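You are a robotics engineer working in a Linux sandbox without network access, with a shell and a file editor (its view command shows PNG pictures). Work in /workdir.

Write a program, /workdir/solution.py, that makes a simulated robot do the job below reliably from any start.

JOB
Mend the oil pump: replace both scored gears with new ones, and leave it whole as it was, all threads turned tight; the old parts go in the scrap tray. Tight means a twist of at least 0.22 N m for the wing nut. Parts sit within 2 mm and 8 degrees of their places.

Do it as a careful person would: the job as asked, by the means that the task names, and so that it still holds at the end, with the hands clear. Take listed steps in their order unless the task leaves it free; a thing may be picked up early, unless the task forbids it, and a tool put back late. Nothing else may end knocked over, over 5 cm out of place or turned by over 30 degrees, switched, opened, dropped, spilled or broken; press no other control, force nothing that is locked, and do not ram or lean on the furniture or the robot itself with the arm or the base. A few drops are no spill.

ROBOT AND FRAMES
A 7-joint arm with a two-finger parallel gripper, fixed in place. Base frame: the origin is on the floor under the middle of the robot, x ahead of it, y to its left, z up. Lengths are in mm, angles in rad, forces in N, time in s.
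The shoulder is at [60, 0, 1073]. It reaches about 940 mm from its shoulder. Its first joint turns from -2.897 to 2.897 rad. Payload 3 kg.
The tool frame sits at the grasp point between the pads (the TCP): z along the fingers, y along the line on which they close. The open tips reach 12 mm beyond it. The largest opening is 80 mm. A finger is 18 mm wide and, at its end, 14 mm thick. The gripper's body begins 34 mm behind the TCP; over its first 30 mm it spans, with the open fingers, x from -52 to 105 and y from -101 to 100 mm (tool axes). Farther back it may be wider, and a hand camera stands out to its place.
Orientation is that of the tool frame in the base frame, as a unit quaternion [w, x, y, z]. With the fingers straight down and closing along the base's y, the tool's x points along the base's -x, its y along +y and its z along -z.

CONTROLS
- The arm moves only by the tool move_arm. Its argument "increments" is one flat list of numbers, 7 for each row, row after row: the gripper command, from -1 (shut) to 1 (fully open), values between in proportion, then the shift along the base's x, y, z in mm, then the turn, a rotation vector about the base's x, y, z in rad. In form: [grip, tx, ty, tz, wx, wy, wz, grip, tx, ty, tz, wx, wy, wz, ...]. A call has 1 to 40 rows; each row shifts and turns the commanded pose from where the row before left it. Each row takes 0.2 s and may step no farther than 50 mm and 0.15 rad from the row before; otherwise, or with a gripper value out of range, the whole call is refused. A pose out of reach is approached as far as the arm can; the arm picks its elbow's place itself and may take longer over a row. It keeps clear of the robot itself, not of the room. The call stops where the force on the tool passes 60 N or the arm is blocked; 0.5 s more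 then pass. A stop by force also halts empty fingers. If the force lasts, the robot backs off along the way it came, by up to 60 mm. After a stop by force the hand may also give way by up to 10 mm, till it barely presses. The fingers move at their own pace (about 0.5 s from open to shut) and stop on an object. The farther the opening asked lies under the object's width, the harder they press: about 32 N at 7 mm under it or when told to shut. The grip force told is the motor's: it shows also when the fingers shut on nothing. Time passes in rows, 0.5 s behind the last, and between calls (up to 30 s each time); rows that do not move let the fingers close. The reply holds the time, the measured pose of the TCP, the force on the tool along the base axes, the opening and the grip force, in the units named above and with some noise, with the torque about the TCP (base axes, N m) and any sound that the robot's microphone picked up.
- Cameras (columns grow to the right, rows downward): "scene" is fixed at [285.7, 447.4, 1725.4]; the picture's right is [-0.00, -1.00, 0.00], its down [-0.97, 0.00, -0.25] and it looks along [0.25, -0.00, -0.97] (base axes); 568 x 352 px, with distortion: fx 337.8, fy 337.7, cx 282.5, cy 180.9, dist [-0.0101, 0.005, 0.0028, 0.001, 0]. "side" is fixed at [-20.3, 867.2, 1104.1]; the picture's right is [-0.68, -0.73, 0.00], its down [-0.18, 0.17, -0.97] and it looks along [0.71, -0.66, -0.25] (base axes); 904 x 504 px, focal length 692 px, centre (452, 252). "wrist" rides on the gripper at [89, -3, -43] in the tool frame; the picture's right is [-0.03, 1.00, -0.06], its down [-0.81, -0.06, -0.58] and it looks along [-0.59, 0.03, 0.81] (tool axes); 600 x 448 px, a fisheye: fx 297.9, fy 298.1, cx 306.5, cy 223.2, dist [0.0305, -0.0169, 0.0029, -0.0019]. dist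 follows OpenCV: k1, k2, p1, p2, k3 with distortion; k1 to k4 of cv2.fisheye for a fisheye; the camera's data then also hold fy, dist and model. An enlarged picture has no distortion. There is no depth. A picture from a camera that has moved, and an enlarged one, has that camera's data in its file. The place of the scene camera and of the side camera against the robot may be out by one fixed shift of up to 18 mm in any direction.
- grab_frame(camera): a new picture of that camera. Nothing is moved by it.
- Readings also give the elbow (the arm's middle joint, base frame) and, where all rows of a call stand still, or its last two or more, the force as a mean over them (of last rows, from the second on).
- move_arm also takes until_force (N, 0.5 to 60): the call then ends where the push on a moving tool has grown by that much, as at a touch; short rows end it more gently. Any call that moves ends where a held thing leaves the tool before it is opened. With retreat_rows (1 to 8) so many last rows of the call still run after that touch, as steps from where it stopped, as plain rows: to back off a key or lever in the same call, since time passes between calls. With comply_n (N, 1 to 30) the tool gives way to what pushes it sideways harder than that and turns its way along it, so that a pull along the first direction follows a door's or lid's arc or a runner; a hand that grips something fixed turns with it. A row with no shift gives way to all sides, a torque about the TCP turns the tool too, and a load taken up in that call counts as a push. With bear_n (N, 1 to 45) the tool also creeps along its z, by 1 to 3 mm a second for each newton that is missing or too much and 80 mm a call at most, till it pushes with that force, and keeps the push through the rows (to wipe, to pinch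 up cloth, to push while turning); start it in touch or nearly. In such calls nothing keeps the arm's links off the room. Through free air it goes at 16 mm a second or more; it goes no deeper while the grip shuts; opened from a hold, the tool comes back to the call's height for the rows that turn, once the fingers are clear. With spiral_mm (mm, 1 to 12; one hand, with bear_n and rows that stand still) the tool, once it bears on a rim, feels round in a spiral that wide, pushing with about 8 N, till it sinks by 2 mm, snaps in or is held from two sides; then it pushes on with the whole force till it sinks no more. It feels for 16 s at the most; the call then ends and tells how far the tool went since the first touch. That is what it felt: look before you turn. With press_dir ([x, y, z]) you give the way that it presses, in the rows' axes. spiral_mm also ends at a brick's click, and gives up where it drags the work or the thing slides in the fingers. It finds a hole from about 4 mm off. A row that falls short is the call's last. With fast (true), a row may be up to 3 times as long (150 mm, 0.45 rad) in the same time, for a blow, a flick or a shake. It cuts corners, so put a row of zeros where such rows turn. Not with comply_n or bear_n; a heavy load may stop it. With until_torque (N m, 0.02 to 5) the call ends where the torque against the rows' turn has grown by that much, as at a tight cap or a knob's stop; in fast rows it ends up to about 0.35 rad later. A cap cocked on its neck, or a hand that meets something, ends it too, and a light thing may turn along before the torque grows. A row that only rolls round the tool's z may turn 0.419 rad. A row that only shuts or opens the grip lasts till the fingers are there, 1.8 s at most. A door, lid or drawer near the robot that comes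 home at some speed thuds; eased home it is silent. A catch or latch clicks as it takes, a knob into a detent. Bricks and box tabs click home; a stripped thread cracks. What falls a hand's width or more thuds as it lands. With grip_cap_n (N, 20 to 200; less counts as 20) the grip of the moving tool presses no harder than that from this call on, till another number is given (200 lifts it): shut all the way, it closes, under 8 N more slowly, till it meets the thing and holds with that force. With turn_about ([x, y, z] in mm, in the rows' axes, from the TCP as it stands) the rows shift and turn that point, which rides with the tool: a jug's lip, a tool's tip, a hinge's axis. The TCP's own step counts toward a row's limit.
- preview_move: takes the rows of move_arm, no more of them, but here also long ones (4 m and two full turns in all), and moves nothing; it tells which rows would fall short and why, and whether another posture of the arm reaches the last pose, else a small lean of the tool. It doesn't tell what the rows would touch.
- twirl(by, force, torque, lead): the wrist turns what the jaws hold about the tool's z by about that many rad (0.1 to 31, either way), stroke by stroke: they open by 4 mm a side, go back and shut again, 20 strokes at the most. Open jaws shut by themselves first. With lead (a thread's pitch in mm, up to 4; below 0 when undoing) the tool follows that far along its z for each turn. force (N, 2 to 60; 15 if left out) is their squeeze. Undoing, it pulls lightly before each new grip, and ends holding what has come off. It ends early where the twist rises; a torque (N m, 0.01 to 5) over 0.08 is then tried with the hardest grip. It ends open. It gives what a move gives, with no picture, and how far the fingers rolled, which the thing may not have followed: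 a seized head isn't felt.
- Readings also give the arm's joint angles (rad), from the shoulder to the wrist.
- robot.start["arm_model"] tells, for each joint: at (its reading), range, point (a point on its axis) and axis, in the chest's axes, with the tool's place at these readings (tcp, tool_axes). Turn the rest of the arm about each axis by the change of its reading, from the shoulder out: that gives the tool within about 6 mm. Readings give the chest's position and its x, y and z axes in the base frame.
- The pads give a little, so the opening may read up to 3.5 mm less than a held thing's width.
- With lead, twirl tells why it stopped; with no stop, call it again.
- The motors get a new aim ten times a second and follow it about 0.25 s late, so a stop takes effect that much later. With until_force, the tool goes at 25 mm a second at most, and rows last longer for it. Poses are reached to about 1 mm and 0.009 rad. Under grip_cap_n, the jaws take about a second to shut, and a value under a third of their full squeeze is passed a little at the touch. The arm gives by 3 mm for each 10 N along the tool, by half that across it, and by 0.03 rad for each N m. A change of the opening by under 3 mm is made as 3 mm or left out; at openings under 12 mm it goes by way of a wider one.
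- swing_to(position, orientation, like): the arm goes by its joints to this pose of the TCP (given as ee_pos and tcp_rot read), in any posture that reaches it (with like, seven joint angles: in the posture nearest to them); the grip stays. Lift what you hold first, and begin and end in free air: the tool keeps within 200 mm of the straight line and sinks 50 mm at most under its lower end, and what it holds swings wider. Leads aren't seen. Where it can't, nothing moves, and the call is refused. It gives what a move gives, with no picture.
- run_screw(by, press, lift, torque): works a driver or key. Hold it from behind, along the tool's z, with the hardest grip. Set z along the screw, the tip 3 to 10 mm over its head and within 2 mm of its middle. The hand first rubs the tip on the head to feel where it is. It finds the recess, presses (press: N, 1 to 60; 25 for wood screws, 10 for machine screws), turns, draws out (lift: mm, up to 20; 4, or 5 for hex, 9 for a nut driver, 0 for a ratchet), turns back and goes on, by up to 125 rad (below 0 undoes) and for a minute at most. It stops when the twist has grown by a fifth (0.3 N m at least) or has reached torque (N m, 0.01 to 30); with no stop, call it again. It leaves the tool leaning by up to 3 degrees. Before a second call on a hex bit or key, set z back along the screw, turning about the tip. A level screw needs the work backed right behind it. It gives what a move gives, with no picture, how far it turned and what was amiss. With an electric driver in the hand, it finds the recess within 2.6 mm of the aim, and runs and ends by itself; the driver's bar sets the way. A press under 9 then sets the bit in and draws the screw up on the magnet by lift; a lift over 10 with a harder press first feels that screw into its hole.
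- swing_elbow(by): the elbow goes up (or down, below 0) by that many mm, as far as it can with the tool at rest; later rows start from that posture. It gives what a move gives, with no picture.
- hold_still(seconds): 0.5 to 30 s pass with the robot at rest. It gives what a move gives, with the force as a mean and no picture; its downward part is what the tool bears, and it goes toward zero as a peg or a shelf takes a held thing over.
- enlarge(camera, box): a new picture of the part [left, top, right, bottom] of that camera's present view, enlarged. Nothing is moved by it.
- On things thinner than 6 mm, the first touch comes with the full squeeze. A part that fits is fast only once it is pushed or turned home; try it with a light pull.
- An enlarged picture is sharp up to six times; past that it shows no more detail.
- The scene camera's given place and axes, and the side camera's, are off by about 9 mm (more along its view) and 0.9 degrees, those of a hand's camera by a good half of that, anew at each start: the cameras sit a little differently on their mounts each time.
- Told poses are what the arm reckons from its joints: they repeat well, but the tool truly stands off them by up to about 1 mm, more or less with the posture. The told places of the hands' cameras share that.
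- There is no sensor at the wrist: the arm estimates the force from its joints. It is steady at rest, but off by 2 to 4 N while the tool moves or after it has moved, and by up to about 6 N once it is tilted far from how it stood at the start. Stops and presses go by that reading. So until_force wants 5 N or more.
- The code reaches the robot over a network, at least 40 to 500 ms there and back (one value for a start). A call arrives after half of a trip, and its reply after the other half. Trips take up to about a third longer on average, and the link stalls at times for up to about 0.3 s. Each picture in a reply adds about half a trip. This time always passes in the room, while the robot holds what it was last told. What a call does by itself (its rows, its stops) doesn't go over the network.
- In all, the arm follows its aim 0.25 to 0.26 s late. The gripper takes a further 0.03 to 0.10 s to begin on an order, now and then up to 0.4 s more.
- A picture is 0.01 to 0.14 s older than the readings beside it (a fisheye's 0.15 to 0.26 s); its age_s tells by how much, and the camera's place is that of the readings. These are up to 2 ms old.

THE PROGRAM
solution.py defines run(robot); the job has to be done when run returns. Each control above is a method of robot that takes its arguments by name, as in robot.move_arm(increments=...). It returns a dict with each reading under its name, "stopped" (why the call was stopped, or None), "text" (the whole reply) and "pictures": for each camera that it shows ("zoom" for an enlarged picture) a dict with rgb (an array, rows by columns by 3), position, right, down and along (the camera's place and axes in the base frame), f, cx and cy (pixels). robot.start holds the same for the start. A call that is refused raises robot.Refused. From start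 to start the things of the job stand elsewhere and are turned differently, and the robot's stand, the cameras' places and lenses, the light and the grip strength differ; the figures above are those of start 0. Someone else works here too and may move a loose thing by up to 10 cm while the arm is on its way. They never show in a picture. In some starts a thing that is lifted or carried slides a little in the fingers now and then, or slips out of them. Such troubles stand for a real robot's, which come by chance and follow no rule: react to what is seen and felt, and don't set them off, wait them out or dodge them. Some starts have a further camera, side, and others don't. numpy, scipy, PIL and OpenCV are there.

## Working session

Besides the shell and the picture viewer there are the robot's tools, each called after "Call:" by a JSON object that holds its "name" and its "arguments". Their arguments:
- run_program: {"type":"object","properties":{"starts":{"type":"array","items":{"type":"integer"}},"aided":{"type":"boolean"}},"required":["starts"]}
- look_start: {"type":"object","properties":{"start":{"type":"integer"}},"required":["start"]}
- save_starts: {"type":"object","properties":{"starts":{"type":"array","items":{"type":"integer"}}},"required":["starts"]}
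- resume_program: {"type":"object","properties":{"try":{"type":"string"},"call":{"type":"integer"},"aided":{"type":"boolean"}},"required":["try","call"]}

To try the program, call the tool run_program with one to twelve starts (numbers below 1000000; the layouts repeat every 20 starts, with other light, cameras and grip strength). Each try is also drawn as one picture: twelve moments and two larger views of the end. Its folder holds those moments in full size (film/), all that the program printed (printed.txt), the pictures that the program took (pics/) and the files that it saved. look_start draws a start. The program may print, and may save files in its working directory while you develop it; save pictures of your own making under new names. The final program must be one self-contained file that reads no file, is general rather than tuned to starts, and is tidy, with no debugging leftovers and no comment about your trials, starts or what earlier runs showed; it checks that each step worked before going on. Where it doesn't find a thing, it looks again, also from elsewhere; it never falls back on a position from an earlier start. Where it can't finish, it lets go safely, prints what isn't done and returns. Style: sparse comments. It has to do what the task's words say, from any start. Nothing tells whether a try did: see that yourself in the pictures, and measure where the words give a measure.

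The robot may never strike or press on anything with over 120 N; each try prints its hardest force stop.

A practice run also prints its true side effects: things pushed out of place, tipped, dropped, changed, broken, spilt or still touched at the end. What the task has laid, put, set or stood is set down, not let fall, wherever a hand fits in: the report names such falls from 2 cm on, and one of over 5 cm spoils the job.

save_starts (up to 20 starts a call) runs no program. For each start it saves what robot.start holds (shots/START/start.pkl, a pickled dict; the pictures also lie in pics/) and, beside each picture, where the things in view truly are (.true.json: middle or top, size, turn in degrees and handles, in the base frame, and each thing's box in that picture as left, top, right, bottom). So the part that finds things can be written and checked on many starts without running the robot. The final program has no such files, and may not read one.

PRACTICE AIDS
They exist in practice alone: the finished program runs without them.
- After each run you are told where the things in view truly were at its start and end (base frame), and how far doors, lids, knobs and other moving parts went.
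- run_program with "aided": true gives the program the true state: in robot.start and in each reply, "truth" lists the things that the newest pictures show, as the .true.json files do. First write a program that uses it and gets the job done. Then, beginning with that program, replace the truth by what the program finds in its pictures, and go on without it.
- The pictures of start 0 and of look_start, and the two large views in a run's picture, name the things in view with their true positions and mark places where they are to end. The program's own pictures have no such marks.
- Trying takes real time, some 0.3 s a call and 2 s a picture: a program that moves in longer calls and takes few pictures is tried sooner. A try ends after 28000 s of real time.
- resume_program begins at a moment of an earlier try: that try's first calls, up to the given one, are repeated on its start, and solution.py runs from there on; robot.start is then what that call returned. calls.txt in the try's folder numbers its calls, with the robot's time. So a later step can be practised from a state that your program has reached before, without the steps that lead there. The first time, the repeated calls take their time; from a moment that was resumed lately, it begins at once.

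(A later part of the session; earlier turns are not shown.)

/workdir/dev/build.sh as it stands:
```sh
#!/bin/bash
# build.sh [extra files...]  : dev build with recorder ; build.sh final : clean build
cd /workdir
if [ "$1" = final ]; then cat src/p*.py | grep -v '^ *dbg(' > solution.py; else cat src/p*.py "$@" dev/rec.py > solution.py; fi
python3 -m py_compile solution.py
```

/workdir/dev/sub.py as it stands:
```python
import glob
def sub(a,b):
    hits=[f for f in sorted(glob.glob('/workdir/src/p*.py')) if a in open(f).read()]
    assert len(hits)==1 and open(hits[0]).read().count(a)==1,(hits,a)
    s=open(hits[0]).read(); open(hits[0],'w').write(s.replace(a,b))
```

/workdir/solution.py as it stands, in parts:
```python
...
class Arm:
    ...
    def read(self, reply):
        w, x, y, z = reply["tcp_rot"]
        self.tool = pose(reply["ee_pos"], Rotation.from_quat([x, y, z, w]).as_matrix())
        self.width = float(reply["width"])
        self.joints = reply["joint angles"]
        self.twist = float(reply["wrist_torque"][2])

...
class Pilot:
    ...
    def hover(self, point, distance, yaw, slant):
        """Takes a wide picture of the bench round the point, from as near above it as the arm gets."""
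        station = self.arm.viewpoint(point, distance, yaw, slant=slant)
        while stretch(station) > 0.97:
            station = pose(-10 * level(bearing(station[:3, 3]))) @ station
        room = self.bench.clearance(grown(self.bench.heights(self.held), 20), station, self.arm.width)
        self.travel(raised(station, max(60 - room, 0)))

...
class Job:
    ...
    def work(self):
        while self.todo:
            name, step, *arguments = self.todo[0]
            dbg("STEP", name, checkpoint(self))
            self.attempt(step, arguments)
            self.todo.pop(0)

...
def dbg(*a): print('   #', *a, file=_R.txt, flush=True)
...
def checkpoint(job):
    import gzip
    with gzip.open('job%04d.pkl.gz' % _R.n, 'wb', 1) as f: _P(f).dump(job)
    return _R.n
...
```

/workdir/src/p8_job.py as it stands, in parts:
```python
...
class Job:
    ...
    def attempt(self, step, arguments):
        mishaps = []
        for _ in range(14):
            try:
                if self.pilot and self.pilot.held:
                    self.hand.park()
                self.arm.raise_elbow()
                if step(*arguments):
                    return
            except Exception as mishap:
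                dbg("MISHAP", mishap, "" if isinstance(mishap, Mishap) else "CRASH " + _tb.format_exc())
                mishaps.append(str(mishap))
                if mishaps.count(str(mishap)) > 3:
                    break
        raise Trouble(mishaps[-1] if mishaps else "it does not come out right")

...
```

Call:
{"name": "run_program", "arguments": {"starts": [300,301,302,303,304,305,307,311,313,315,317,319]}}

```text
start 300: the program ran to its end; ended at 1576 s after 843 calls; force stops 0; side effects: none; picture: runs/024_start300/film.png
truly, at the start (base frame, mm): new gear middle [400.0, 470.0, 771.0], turned 60.0 degrees; new gear middle [568.0, 473.0, 759.0], turned -136.0 degrees; pump cover middle [619.0, 347.0, 816.0], turned -49.0 degrees; wing nut middle [557.0, 358.0, 821.0], turned -49.0 degrees; wing nut middle [622.0, 283.0, 821.0], turned 151.0 degrees; wing nut middle [649.0, 373.0, 822.0], turned 23.0 degrees; scored gear middle [602.0, 356.0, 798.0], turned -49.0 degrees; scored gear middle [626.0, 328.0, 798.0], turned -31.0 degrees; scrap tray top [810.0, 146.0, 744.0], turned -65.0 degrees
truly, at the end (base frame, mm): new gear middle [626.0, 329.0, 798.0], turned 77.0 degrees; new gear middle [602.0, 356.0, 798.0], turned -49.0 degrees; pump cover middle [620.0, 347.0, 816.0], turned -49.0 degrees; wing nut middle [557.0, 358.0, 821.0], turned -159.0 degrees; wing nut middle [622.0, 283.0, 821.0], turned -166.0 degrees; wing nut middle [649.0, 373.0, 821.0], turned -165.0 degrees; scored gear middle [784.0, 166.0, 775.0], turned -96.0 degrees; scored gear middle [827.0, 118.0, 775.0], turned -35.0 degrees; scrap tray top [810.0, 146.0, 744.0], turned -65.0 degrees; scrap tray middle [810.0, 146.0, 758.0],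 turned -65.0 degrees
The pump is mended.

start 301: the program ran to its end; ended at 1430 s after 957 calls; force stops 0; side effects: none; picture: runs/024_start301/film.png
truly, at the start (base frame, mm): new gear middle [640.0, 443.0, 771.0], turned 7.0 degrees; new gear middle [554.0, 393.0, 771.0], turned 90.0 degrees; pump cover middle [737.0, 338.0, 815.0], turned -50.0 degrees; wing nut middle [675.0, 351.0, 820.0], turned -50.0 degrees; wing nut middle [738.0, 275.0, 821.0], turned 69.0 degrees; wing nut middle [767.0, 363.0, 820.0], turned -50.0 degrees; scored gear middle [720.0, 347.0, 798.0], turned -50.0 degrees; scored gear middle [743.0, 320.0, 798.0], turned -32.0 degrees; scrap tray top [925.0, 131.0, 744.0], turned -59.0 degrees
truly, at the end (base frame, mm): new gear middle [720.0, 348.0, 798.0], turned -14.0 degrees; new gear middle [743.0, 320.0, 798.0], turned 148.0 degrees; pump cover middle [737.0, 338.0, 815.0], turned -50.0 degrees; wing nut middle [675.0, 351.0, 820.0], turned -146.0 degrees; wing nut middle [738.0, 275.0, 820.0], turned -155.0 degrees; wing nut middle [767.0, 363.0, 820.0], turned -151.0 degrees; scored gear middle [901.0, 153.0, 770.0], turned -119.0 degrees; scored gear middle [934.0, 95.0, 770.0], turned -75.0 degrees; scrap tray top [926.0, 131.0, 744.0], turned -59.0 degrees; scrap tray middle [926.0, 131.0, 757.0], turned -59.0 degrees; leaflet middle [904.0, 505.0, 879.0], turned -55.0 degrees
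The pump is mended.

start 302: the program ran to its end; ended at 1375 s after 906 calls; force stops 0; side effects: none; picture: runs/024_start302/film.png
truly, at the start (base frame, mm): new gear middle [231.0, 548.0, 768.0], turned -177.0 degrees; new gear middle [435.0, 675.0, 768.0], turned 180.0 degrees; pump cover middle [518.0, 386.0, 810.0], turned -40.0 degrees; wing nut middle [459.0, 387.0, 815.0], turned -143.0 degrees; wing nut middle [531.0, 328.0, 814.0], turned -40.0 degrees; wing nut middle [542.0, 415.0, 815.0], turned -123.0 degrees; scored gear middle [501.0, 392.0, 794.0], turned -40.0 degrees; scored gear middle [527.0, 370.0, 794.0], turned -22.0 degrees; scrap tray top [721.0, 220.0, 743.0], turned -49.0 degrees; scrap tray middle [721.0, 220.0, 756.0], turned -49.0 degrees
truly, at the end (base frame, mm): new gear middle [501.0, 392.0, 794.0], turned 141.0 degrees; new gear middle [527.0, 371.0, 794.0], turned -94.0 degrees; pump cover middle [518.0, 387.0, 810.0], turned -40.0 degrees; wing nut middle [459.0, 387.0, 814.0], turned -147.0 degrees; wing nut middle [531.0, 328.0, 814.0], turned -167.0 degrees; wing nut middle [542.0, 415.0, 814.0], turned -161.0 degrees; scored gear middle [694.0, 229.0, 771.0], turned -111.0 degrees; scored gear middle [751.0, 203.0, 771.0], turned -35.0 degrees; scrap tray top [721.0, 220.0, 743.0], turned -49.0 degrees; scrap tray middle [721.0, 220.0, 756.0], turned -49.0 degrees; leaflet middle [737.0, 586.0, 872.0], turned -28.0 degrees
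The pump is mended.

start 303: the program ran to its end; ended at 1298 s after 862 calls; force stops 0; side effects: none; picture: runs/024_start303/film.png
truly, at the start (base frame, mm): new gear middle [433.0, 607.0, 776.0], turned 62.0 degrees; new gear middle [629.0, 562.0, 776.0], turned -4.0 degrees; pump cover middle [667.0, 415.0, 819.0], turned -42.0 degrees; wing nut middle [607.0, 419.0, 825.0], turned -16.0 degrees; wing nut middle [677.0, 356.0, 823.0], turned -42.0 degrees; wing nut middle [693.0, 443.0, 824.0], turned -42.0 degrees; scrap tray top [881.0, 225.0, 752.0], turned -44.0 degrees
truly, at the end (base frame, mm): new gear middle [651.0, 422.0, 803.0], turned 29.0 degrees; new gear middle [676.0, 399.0, 803.0], turned 49.0 degrees; pump cover middle [668.0, 415.0, 819.0], turned -42.0 degrees; wing nut middle [607.0, 419.0, 823.0], turned -23.0 degrees; wing nut middle [677.0, 356.0, 823.0], turned -33.0 degrees; wing nut middle [693.0, 443.0, 823.0], turned -28.0 degrees; scored gear middle [865.0, 230.0, 776.0], turned -118.0 degrees; scored gear middle [909.0, 191.0, 776.0], turned -60.0 degrees; scrap tray top [883.0, 226.0, 752.0], turned -44.0 degrees; scrap tray middle [883.0, 226.0, 766.0], turned -44.0 degrees; leaflet middle [918.0, 536.0, 878.0], turned -41.0 degrees
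The pump is mended.

start 304: the program ran to its end; ended at 1402 s after 955 calls; force stops 0; side effects: none; picture: runs/024_start304/film.png
truly, at the start (base frame, mm): new gear middle [495.0, 639.0, 777.0], turned 158.0 degrees; new gear middle [417.0, 400.0, 777.0], turned 155.0 degrees; pump cover middle [574.0, 394.0, 820.0], turned -44.0 degrees; wing nut middle [514.0, 399.0, 826.0], turned -29.0 degrees; wing nut middle [582.0, 334.0, 825.0], turned -176.0 degrees; wing nut middle [601.0, 421.0, 826.0], turned 82.0 degrees; scored gear middle [557.0, 401.0, 804.0], turned -44.0 degrees; scored gear middle [582.0, 377.0, 804.0], turned -26.0 degrees; scrap tray top [770.0, 206.0, 752.0], turned -29.0 degrees
truly, at the end (base frame, mm): new gear middle [558.0, 401.0, 804.0], turned 136.0 degrees; new gear middle [582.0, 377.0, 804.0], turned -170.0 degrees; pump cover middle [575.0, 393.0, 820.0], turned -44.0 degrees; wing nut middle [514.0, 399.0, 824.0], turned -101.0 degrees; wing nut middle [582.0, 334.0, 824.0], turned -114.0 degrees; wing nut middle [601.0, 421.0, 824.0], turned -110.0 degrees; scored gear middle [732.0, 214.0, 781.0], turned -111.0 degrees; scored gear middle [788.0, 180.0, 781.0], turned -35.0 degrees; scrap tray top [770.0, 206.0, 752.0], turned -29.0 degrees; scrap tray middle [770.0, 206.0, 764.0], turned -29.0 degrees; leaflet middle [752.0, 614.0, 871.0], turned -41.0 degrees
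The pump is mended.

start 305: the program ran to its end; ended at 1778 s after 1024 calls; force stops 0; side effects: none; picture: runs/024_start305/film.png
truly, at the start (base frame, mm): new gear middle [570.0, 699.0, 765.0], turned -76.0 degrees; new gear middle [383.0, 717.0, 765.0], turned 12.0 degrees; pump cover middle [631.0, 479.0, 809.0], turned -43.0 degrees; wing nut middle [570.0, 484.0, 813.0], turned -43.0 degrees; wing nut middle [639.0, 419.0, 813.0], turned -43.0 degrees; wing nut middle [657.0, 507.0, 813.0], turned -43.0 degrees; scored gear middle [613.0, 486.0, 792.0], turned -43.0 degrees; scored gear middle [639.0, 463.0, 792.0], turned -25.0 degrees; scrap tray top [826.0, 321.0, 740.0], turned -54.0 degrees
truly, at the end (base frame, mm): new gear middle [639.0, 463.0, 792.0], turned -26.0 degrees; new gear middle [613.0, 486.0, 792.0], turned -7.0 degrees; pump cover middle [631.0, 480.0, 809.0], turned -43.0 degrees; wing nut middle [570.0, 484.0, 813.0], turned -18.0 degrees; wing nut middle [639.0, 419.0, 813.0], turned -32.0 degrees; wing nut middle [657.0, 507.0, 813.0], turned -36.0 degrees; scored gear middle [798.0, 335.0, 765.0], turned 28.0 degrees; scored gear middle [835.0, 287.0, 765.0], turned -74.0 degrees; scrap tray top [826.0, 321.0, 740.0], turned -54.0 degrees; scrap tray middle [826.0, 321.0, 755.0], turned -54.0 degrees
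The pump is mended.

start 307: the program ran to its end; ended at 1564 s after 906 calls; force stops 0; side effects: none; picture: runs/024_start307/film.png
truly, at the start (base frame, mm): new gear middle [508.0, 272.0, 764.0], turned -67.0 degrees; new gear middle [606.0, 482.0, 764.0], turned -134.0 degrees; pump cover middle [602.0, 363.0, 809.0], turned -41.0 degrees; wing nut middle [539.0, 365.0, 813.0], turned -41.0 degrees; wing nut middle [613.0, 301.0, 815.0], turned 166.0 degrees; wing nut middle [628.0, 392.0, 814.0], turned 122.0 degrees; scored gear middle [584.0, 369.0, 791.0], turned -41.0 degrees; scored gear middle [611.0, 346.0, 791.0], turned -23.0 degrees; scrap tray top [823.0, 196.0, 737.0], turned -49.0 degrees
truly, at the end (base frame, mm): new gear middle [611.0, 346.0, 791.0], turned -23.0 degrees; new gear middle [584.0, 369.0, 791.0], turned -150.0 degrees; pump cover middle [602.0, 363.0, 809.0], turned -41.0 degrees; wing nut middle [539.0, 365.0, 813.0], turned -87.0 degrees; wing nut middle [613.0, 301.0, 813.0], turned -94.0 degrees; wing nut middle [628.0, 392.0, 813.0], turned -99.0 degrees; scored gear middle [800.0, 203.0, 768.0], turned -111.0 degrees; scored gear middle [831.0, 156.0, 768.0], turned 30.0 degrees; scrap tray top [823.0, 196.0, 737.0], turned -49.0 degrees; scrap tray middle [823.0, 196.0, 750.0], turned -49.0 degrees
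The pump is mended.

start 311: the program ran to its end; ended at 1381 s after 789 calls; force stops 0; side effects: none; picture: runs/024_start311/film.png
truly, at the start (base frame, mm): new gear middle [521.0, 225.0, 778.0], turned -171.0 degrees; new gear middle [690.0, 555.0, 778.0], turned 21.0 degrees; pump cover middle [667.0, 259.0, 821.0], turned -52.0 degrees; wing nut middle [608.0, 272.0, 827.0], turned -143.0 degrees; wing nut middle [667.0, 198.0, 827.0], turned -157.0 degrees; wing nut middle [697.0, 282.0, 828.0], turned 108.0 degrees; scored gear middle [651.0, 268.0, 805.0], turned -52.0 degrees; scored gear middle [673.0, 241.0, 805.0], turned -34.0 degrees; scrap tray top [856.0, 47.0, 753.0], turned -34.0 degrees
truly, at the end (base frame, mm): new gear middle [673.0, 241.0, 805.0], turned -142.0 degrees; new gear middle [652.0, 268.0, 805.0], turned 20.0 degrees; pump cover middle [668.0, 259.0, 821.0], turned -52.0 degrees; wing nut middle [608.0, 272.0, 826.0], turned -166.0 degrees; wing nut middle [667.0, 198.0, 826.0], turned -178.0 degrees; wing nut middle [697.0, 282.0, 826.0], turned 177.0 degrees; scored gear middle [819.0, 54.0, 782.0], turned -126.0 degrees; scored gear middle [874.0, 18.0, 778.0], turned -30.0 degrees; scrap tray top [856.0, 47.0, 753.0], turned -34.0 degrees; scrap tray middle [856.0, 47.0, 766.0], turned -34.0 degrees; leaflet middle [904.0, 355.0, 888.0], turned -61.0 degrees
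The pump is mended.

start 313: the program ran to its end; ended at 1683 s after 930 calls; force stops 0; side effects: none; picture: runs/024_start313/film.png
truly, at the start (base frame, mm): new gear middle [263.0, 671.0, 755.0], turned 60.0 degrees; new gear middle [506.0, 543.0, 765.0], turned 70.0 degrees; pump cover middle [541.0, 403.0, 810.0], turned -40.0 degrees; wing nut middle [478.0, 404.0, 816.0], turned 95.0 degrees; wing nut middle [553.0, 341.0, 815.0], turned -107.0 degrees; wing nut middle [566.0, 433.0, 815.0], turned -90.0 degrees; scored gear middle [523.0, 409.0, 792.0], turned -40.0 degrees; scored gear middle [550.0, 386.0, 792.0], turned -22.0 degrees; scrap tray top [739.0, 241.0, 739.0], turned -26.0 degrees; scrap tray middle [739.0, 241.0, 752.0], turned -26.0 degrees
truly, at the end (base frame, mm): new gear middle [523.0, 409.0, 792.0], turned -111.0 degrees; new gear middle [550.0, 386.0, 792.0], turned 122.0 degrees; pump cover middle [541.0, 403.0, 810.0], turned -40.0 degrees; wing nut middle [478.0, 404.0, 814.0], turned -54.0 degrees; wing nut middle [553.0, 341.0, 814.0], turned -49.0 degrees; wing nut middle [566.0, 433.0, 814.0], turned -49.0 degrees; scored gear middle [703.0, 241.0, 769.0], turned -96.0 degrees; scored gear middle [763.0, 216.0, 769.0], turned -36.0 degrees; scrap tray top [740.0, 242.0, 739.0], turned -26.0 degrees; scrap tray middle [740.0, 242.0, 752.0], turned -26.0 degrees
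The pump is mended.

start 315: the program ran to its end; ended at 1663 s after 969 calls; force stops 0; side effects: none; picture: runs/024_start315/film.png
truly, at the start (base frame, mm): new gear middle [483.0, 656.0, 768.0], turned 144.0 degrees; new gear middle [632.0, 505.0, 780.0], turned -55.0 degrees; pump cover middle [606.0, 376.0, 824.0], turned -45.0 degrees; wing nut middle [544.0, 383.0, 830.0], turned 21.0 degrees; wing nut middle [613.0, 315.0, 828.0], turned -45.0 degrees; wing nut middle [633.0, 404.0, 830.0], turned 114.0 degrees; scored gear middle [588.0, 384.0, 807.0], turned -45.0 degrees; scored gear middle [613.0, 359.0, 807.0], turned -27.0 degrees; scrap tray top [809.0, 231.0, 754.0], turned -44.0 degrees
truly, at the end (base frame, mm): new gear middle [588.0, 384.0, 807.0], turned 135.0 degrees; new gear middle [614.0, 359.0, 807.0], turned -98.0 degrees; pump cover middle [606.0, 377.0, 824.0], turned -44.0 degrees; wing nut middle [544.0, 383.0, 828.0], turned -175.0 degrees; wing nut middle [613.0, 315.0, 828.0], turned -177.0 degrees; wing nut middle [633.0, 404.0, 828.0], turned 176.0 degrees; scored gear middle [780.0, 249.0, 784.0], turned -110.0 degrees; scored gear middle [825.0, 203.0, 784.0], turned -35.0 degrees; scrap tray top [809.0, 231.0, 754.0], turned -44.0 degrees; scrap tray middle [809.0, 231.0, 768.0], turned -44.0 degrees; leaflet middle [842.0, 548.0, 875.0], turned -50.0 degrees
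The pump is mended.

start 317: the program ran to its end; ended at 1412 s after 885 calls; force stops 0; side effects: none; picture: runs/024_start317/film.png
truly, at the start (base frame, mm): new gear middle [360.0, 527.0, 772.0], turned -79.0 degrees; new gear middle [380.0, 821.0, 772.0], turned 10.0 degrees; pump cover middle [541.0, 517.0, 817.0], turned -42.0 degrees; wing nut middle [478.0, 520.0, 824.0], turned -106.0 degrees; wing nut middle [551.0, 454.0, 822.0], turned -42.0 degrees; wing nut middle [567.0, 546.0, 822.0], turned -42.0 degrees; scored gear middle [523.0, 523.0, 800.0], turned -42.0 degrees; scored gear middle [550.0, 499.0, 800.0], turned -24.0 degrees; scrap tray top [736.0, 345.0, 746.0], turned -49.0 degrees
truly, at the end (base frame, mm): new gear middle [550.0, 500.0, 800.0], turned -60.0 degrees; new gear middle [523.0, 524.0, 800.0], turned -6.0 degrees; pump cover middle [541.0, 516.0, 817.0], turned -42.0 degrees; wing nut middle [478.0, 520.0, 822.0], turned -38.0 degrees; wing nut middle [551.0, 454.0, 822.0], turned -36.0 degrees; wing nut middle [567.0, 546.0, 822.0], turned -22.0 degrees; scored gear middle [717.0, 347.0, 777.0], turned -75.0 degrees; scored gear middle [742.0, 300.0, 777.0], turned -96.0 degrees; scrap tray top [736.0, 345.0, 746.0], turned -49.0 degrees; scrap tray middle [736.0, 345.0, 761.0], turned -49.0 degrees; leaflet middle [678.0, 727.0, 879.0], turned -38.0 degrees
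The pump is mended.

start 319: the program ran to its end; ended at 1460 s after 818 calls; force stops 0; side effects: none; picture: runs/024_start319/film.png
truly, at the start (base frame, mm): new gear middle [236.0, 493.0, 765.0], turned -143.0 degrees; new gear middle [562.0, 512.0, 765.0], turned 10.0 degrees; pump cover middle [510.0, 368.0, 808.0], turned -39.0 degrees; wing nut middle [450.0, 368.0, 813.0], turned -39.0 degrees; wing nut middle [524.0, 309.0, 813.0], turned 125.0 degrees; wing nut middle [534.0, 398.0, 814.0], turned 52.0 degrees; scored gear middle [493.0, 374.0, 792.0], turned -39.0 degrees; scored gear middle [520.0, 352.0, 792.0], turned -21.0 degrees; scrap tray top [721.0, 224.0, 740.0], turned -27.0 degrees; scrap tray middle [721.0, 224.0, 754.0], turned -27.0 degrees
truly, at the end (base frame, mm): new gear middle [493.0, 374.0, 792.0], turned 177.0 degrees; new gear middle [520.0, 352.0, 792.0], turned 51.0 degrees; pump cover middle [511.0, 368.0, 808.0], turned -38.0 degrees; wing nut middle [450.0, 368.0, 813.0], turned 167.0 degrees; wing nut middle [524.0, 309.0, 813.0], turned -15.0 degrees; wing nut middle [534.0, 398.0, 813.0], turned -14.0 degrees; scored gear middle [687.0, 230.0, 769.0], turned -75.0 degrees; scored gear middle [747.0, 199.0, 769.0], turned -36.0 degrees; scrap tray top [722.0, 225.0, 740.0], turned -27.0 degrees; scrap tray middle [722.0, 225.0, 754.0], turned -27.0 degrees; leaflet middle [752.0, 572.0, 877.0], turned -39.0 degrees
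The pump is mended.
```

```bash
cd /workdir && python3 dev/sum.py 024 | cut -c1-170
```

```text
== 024_start300 ['wall 1338 cpu 58'] he 0.1 twist 0.61/0.80 0.57/0.77 0.61/0.86 | ins n0.2 n0.7 c-0.2 w-2.0 w-1.4 w-1.6 | med 0.74 0.71 0.67
     116:in hand wing nut 0.61 [-0.02 -0.15 0.81] [ 0.09 -0.03 1.82]
== 024_start301 ['wall 1241 cpu 55'] he 0.3 twist 0.56/0.79 0.59/0.83 0.56/0.74 | ins n0.6 n0.9 c-0.1 w-0.2 w-0.2 w6.5 w-0.1 | med 0.76 0.73 0.73
     133:in hand wing nut 0.74 [ 0.57 -0.16 2.24] [ 0.1 0.27 -0.16]
     790:travel<carry<insert<fit_nut<at ['stopped in row 5: the held thing left the tool; the commanded pose is now the measured o
     790:MISHAP the wing nut slipped out of the fingers
     793:spot wing nut 0.12
== 024_start302 ['wall 1195 cpu 54'] he -0.2 twist 0.57/0.60 0.66/0.59 0.69/0.55 | ins n1.1 n1.1 c0.5 w-0.1 w-0.6 w-0.5 | med 0.79 0.78 0.79
     37:spot new gear 0.36
== 024_start303 ['wall 1143 cpu 52'] he 0.0 twist 0.58/0.93 0.58/1.09 0.56/0.92 | ins n0.6 n0.1 c0.1 w-0.3 w-0.3 w-0.7 | med 0.78 0.75 0.73
     431:in hand new gear 0.73 [-0.21 -0.06 -1.8 ] [-0.13 0.58 0.06]
== 024_start304 ['wall 1212 cpu 47'] he 0.7 twist 0.56/0.82 0.64/0.89 0.60/0.73 | ins n0.7 n1.0 c0.2 w0.7 w0.6 w0.6 | med 0.79 0.80 0.78
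== 024_start305 ['wall 1522 cpu 122'] he 0.3 twist 0.62/0.78 0.66/0.79 0.61/0.80 | ins n1.1 n1.0 c0.2 w-0.8 w-0.9 w-0.7 | med 0.74 0.77 0.73
     125:travel<carry<set_down<park<tak ['heard: thud', 'stopped in row 19: the held thing left the tool; the commanded pose is no
     125:MISHAP the wing nut slipped out of the fingers
     128:spot wing nut 0.17
     431:travel<hover<find_tray<scrap_g ['stopped in row 4: the held thing left the tool; the commanded pose is now the measured o
     431:MISHAP the scored gear slipped out of the fingers
     436:spot scored gear 0.17
     439:spot scored gear 0.17
     448:spot scored gear 0.2
     451:spot scored gear 0.2
     454:spot scored gear 0.32
     457:spot scored gear 0.18
     460:spot scored gear 0.21
     463:spot scored gear 0.32
     478:move<shift<hold<pick_up<scrap_ ['stopped in row 5: the held thing left the tool; the commanded pose is now the measured o
     478:MISHAP the scored gear slipped out of the fingers
     483:spot scored gear 0.23
     486:spot scored gear 0.19
     495:spot scored gear 0.31
     498:spot scored gear 0.16
     501:spot scored gear 0.29
     504:spot scored gear 0.18
     507:spot scored gear 0.14
     510:spot scored gear 0.18
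     527:in hand scored gear 0.73 [ 0.3 -0.07 -0.38] [-3.43 -2.79 -1.9 ]
== 024_start307 ['wall 1336 cpu 53'] he 0.7 twist 0.59/0.65 0.70/0.93 0.70/0.85 | ins n0.8 n0.6 c-0.1 w-0.8 w-1.0 w-0.8 | med 0.81 0.79 0.79
== 024_start311 ['wall 1159 cpu 52'] he 0.5 twist 0.56/0.68 0.64/0.81 0.66/0.86 | ins n0.5 n0.8 c-0.2 w-2.3 w-1.8 w-2.0 | med 0.78 0.78 0.77
     109:in hand wing nut 0.73 [0.83 0.22 2.04] [-0.23 0.05 -1.1 ]
     440:MISHAP the cover is no longer where it was
     443:spot cover 0.1
== 024_start313 ['wall 1415 cpu 61'] he 0.3 twist 0.72/1.08 0.74/0.89 0.62/0.63 | ins n1.0 n1.4 c0.4 w-0.5 w6.4 w-0.4 w-0.4 | med 0.78 0.79 0.74
     32:spot new gear 0.28
     41:spot new gear 0.3
     44:spot new gear 0.33
     341:in hand cover 0.68 [ 0.54 0.29 -1.79] [ 0.05 -0.22 0.33]
== 024_start315 ['wall 1380 cpu 55'] he 0.8 twist 0.67/0.92 0.63/0.80 0.62/0.84 | ins n0.4 n1.0 c0.6 w0.3 w0.2 w-0.0 | med 0.78 0.76 0.77
     548:confirm new gear 0.56
     828:MISHAP the wing nut is no longer where it was
     831:spot wing nut 0.07
== 024_start317 ['wall 1268 cpu 50'] he 0.3 twist 0.68/0.84 0.63/0.79 0.74/0.97 | ins n1.1 n0.8 c-0.2 w-0.7 w-0.9 w-0.8 | med 0.79 0.79 0.72
== 024_start319 ['wall 1217 cpu 51'] he 1.0 twist 0.63/0.99 0.59/0.96 0.74/1.19 | ins n0.7 n1.0 c0.2 w-1.2 w-1.6 w-1.4 | med 0.78 0.79 0.76
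     31:spot new gear 0.36
     40:spot new gear 0.33
```

View /workdir/runs/024_start305/film.png

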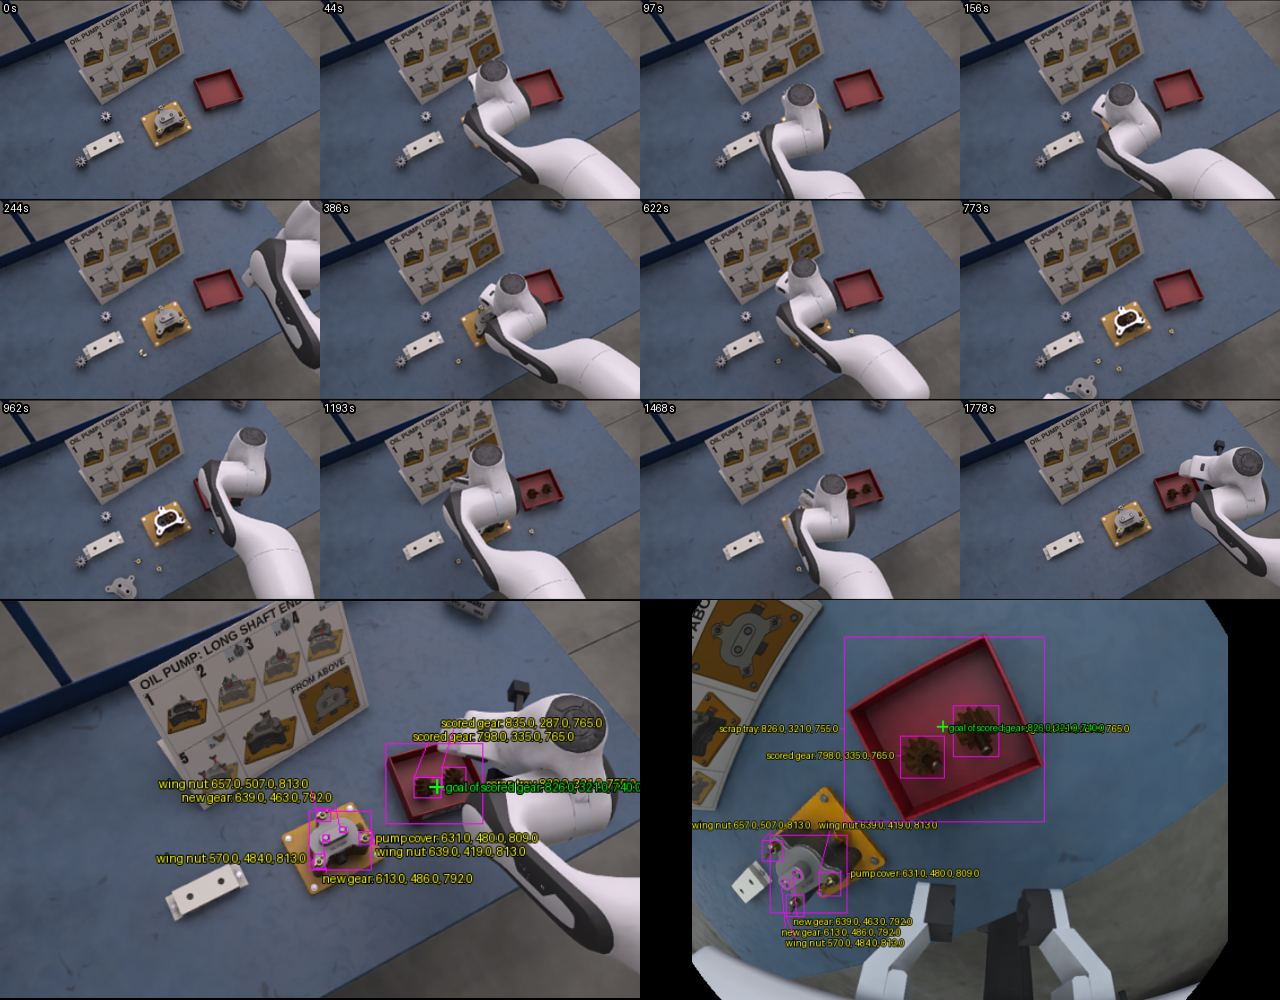

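```bash
cd /workdir && dev/build.sh final && cat > dev/lint.py <<'E'
import ast,re,collections
src=open('/workdir/solution.py').read(); t=ast.parse(src)
loads=collections.Counter()
for n in ast.walk(t):
    if isinstance(n,ast.Name) and isinstance(n.ctx,ast.Load): loads[n.id]+=1
    if isinstance(n,ast.Attribute) and isinstance(n.ctx,ast.Load): loads[n.attr]+=1
for n in ast.walk(t):
    if isinstance(n,(ast.FunctionDef,ast.ClassDef)) and not loads[n.name] and not n.name.startswith('__'): print('unused def',n.name)
    if isinstance(n,ast.Attribute) and isinstance(n.ctx,ast.Store) and not loads[n.attr]: print('unused attr',n.attr)
    if isinstance(n,ast.Name) and isinstance(n.ctx,ast.Store) and not loads[n.id] and n.id!='_': print('unused name',n.id)
    if isinstance(n,(ast.Import,ast.ImportFrom)):
        for a in n.names:
            if not loads[a.asname or a.name]: print('unused import',a.name)
    if isinstance(n,ast.FunctionDef):
        l={m.id for m in ast.walk(n) if isinstance(m,ast.Name) and isinstance(m.ctx,ast.Load)}
        s={m.id for m in ast.walk(n) if isinstance(m,ast.Name) and isinstance(m.ctx,ast.Store)}|{a.arg for a in n.args.args}
        if s-l-{'_','self'}: print('unused local',n.name,s-l-{'_','self'})
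import builtins,symtable
g={}; exec(src,g)
def walk(st):
    for s in st.get_symbols():
        if s.is_global() and s.is_referenced() and s.get_name() not in g and not hasattr(builtins,s.get_name()): print('undefined',s.get_name())
    for c in st.get_children(): walk(c)
walk(symtable.symtable(src,'s','exec'))
for i,l in enumerate(src.split('\n')):
    if len(l)>120 or l!=l.rstrip(): print('line',i+1,len(l))
print(re.findall(r'\n{4,}',src), len(src.split('\n')))
E
python3 dev/lint.py; grep -n -E '#|print\(|open\(|truth|dbg' solution.py
```

```text
unused local work {'name'}
[] 1795
25:# ---------------------------------------------------------------- frames
100:# ---------------------------------------------------------------- shapes
235:# The parts at their nominal size, in mm. The pump's frame stands on the bench under its middle.
391:# ---------------------------------------------------------------- pictures
580:# ---------------------------------------------------------------- the arm
768:# ---------------------------------------------------------------- finding the pump
948:# ---------------------------------------------------------------- the bench
1130:# ---------------------------------------------------------------- moving about
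1208:# ---------------------------------------------------------------- finding the parts
1398:# ---------------------------------------------------------------- picking and placing
1544:# ---------------------------------------------------------------- wing nuts
1597:            # A nut that only rests on the start of the thread jams if it is turned outward.
1631:# ---------------------------------------------------------------- the job
1791:        print("The pump is mended.")
1793:        print(f"Stopped: {trouble}. Not done: " + "; ".join(name for name, *_ in job.todo) + ".")
```

```bash
cd /workdir && cat > /tmp/e.py <<'E'
exec(open('/workdir/dev/sub.py').read())
sub('''            name, step, *arguments = self.todo[0]
            dbg("STEP", name, checkpoint(self))''','''            _, step, *arguments = self.todo[0]
            dbg("STEP", self.todo[0][0], checkpoint(self))''')
sub('''"""Takes a wide picture of the bench round the point, from as near above it as the arm gets."""''',
    '''"""Goes where the hand camera has a wide view round the point, as nearly above it as the arm gets."""''')
E
python3 /tmp/e.py && dev/build.sh final && python3 dev/lint.py && cp -r src bak/src025 && cp solution.py bak/solution025.py; head -c 600 runs/024_start305/calls.txt; grep -c . runs/024_start305/calls.txt; grep -i -E 'left|thud|crack' runs/024_start305/calls.txt | cut -c1-200
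```

```text
[] 1795
1 0.4 s grab_frame
2 0.8 s enlarge
3 5.4 s move_arm
4 5.7 s enlarge
5 8.2 s move_arm
6 8.4 s enlarge
7 12.6 s move_arm
8 12.8 s enlarge
9 16.9 s move_arm
10 17.1 s enlarge
11 20.3 s move_arm
12 20.6 s enlarge
13 24.0 s move_arm
14 24.2 s enlarge
15 27.6 s move_arm
16 27.9 s enlarge
17 31.1 s move_arm
18 32.6 s move_arm
19 33.5 s move_arm
20 37.6 s move_arm
21 38.6 s move_arm
22 42.6 s move_arm
23 43.9 s move_arm
24 45.5 s swing_elbow
25 49.4 s move_arm
26 49.6 s grab_frame
27 52.5 s move_arm
28 52.7 s grab_frame
29 55.8 s move_arm
30 56.0 s grab_frame
31 56.7 s preview_move
32 62.2 s move_arm
1024
```

```bash
cd /workdir && cat > /tmp/e.py <<'E'
exec(open('/workdir/dev/sub.py').read())
sub('''                mishaps.append(str(mishap))
''','''                print(f"Setback: {mishap}.")
                mishaps.append(str(mishap))
''')
E
python3 /tmp/e.py && dev/build.sh
```

```text
(no output)
```

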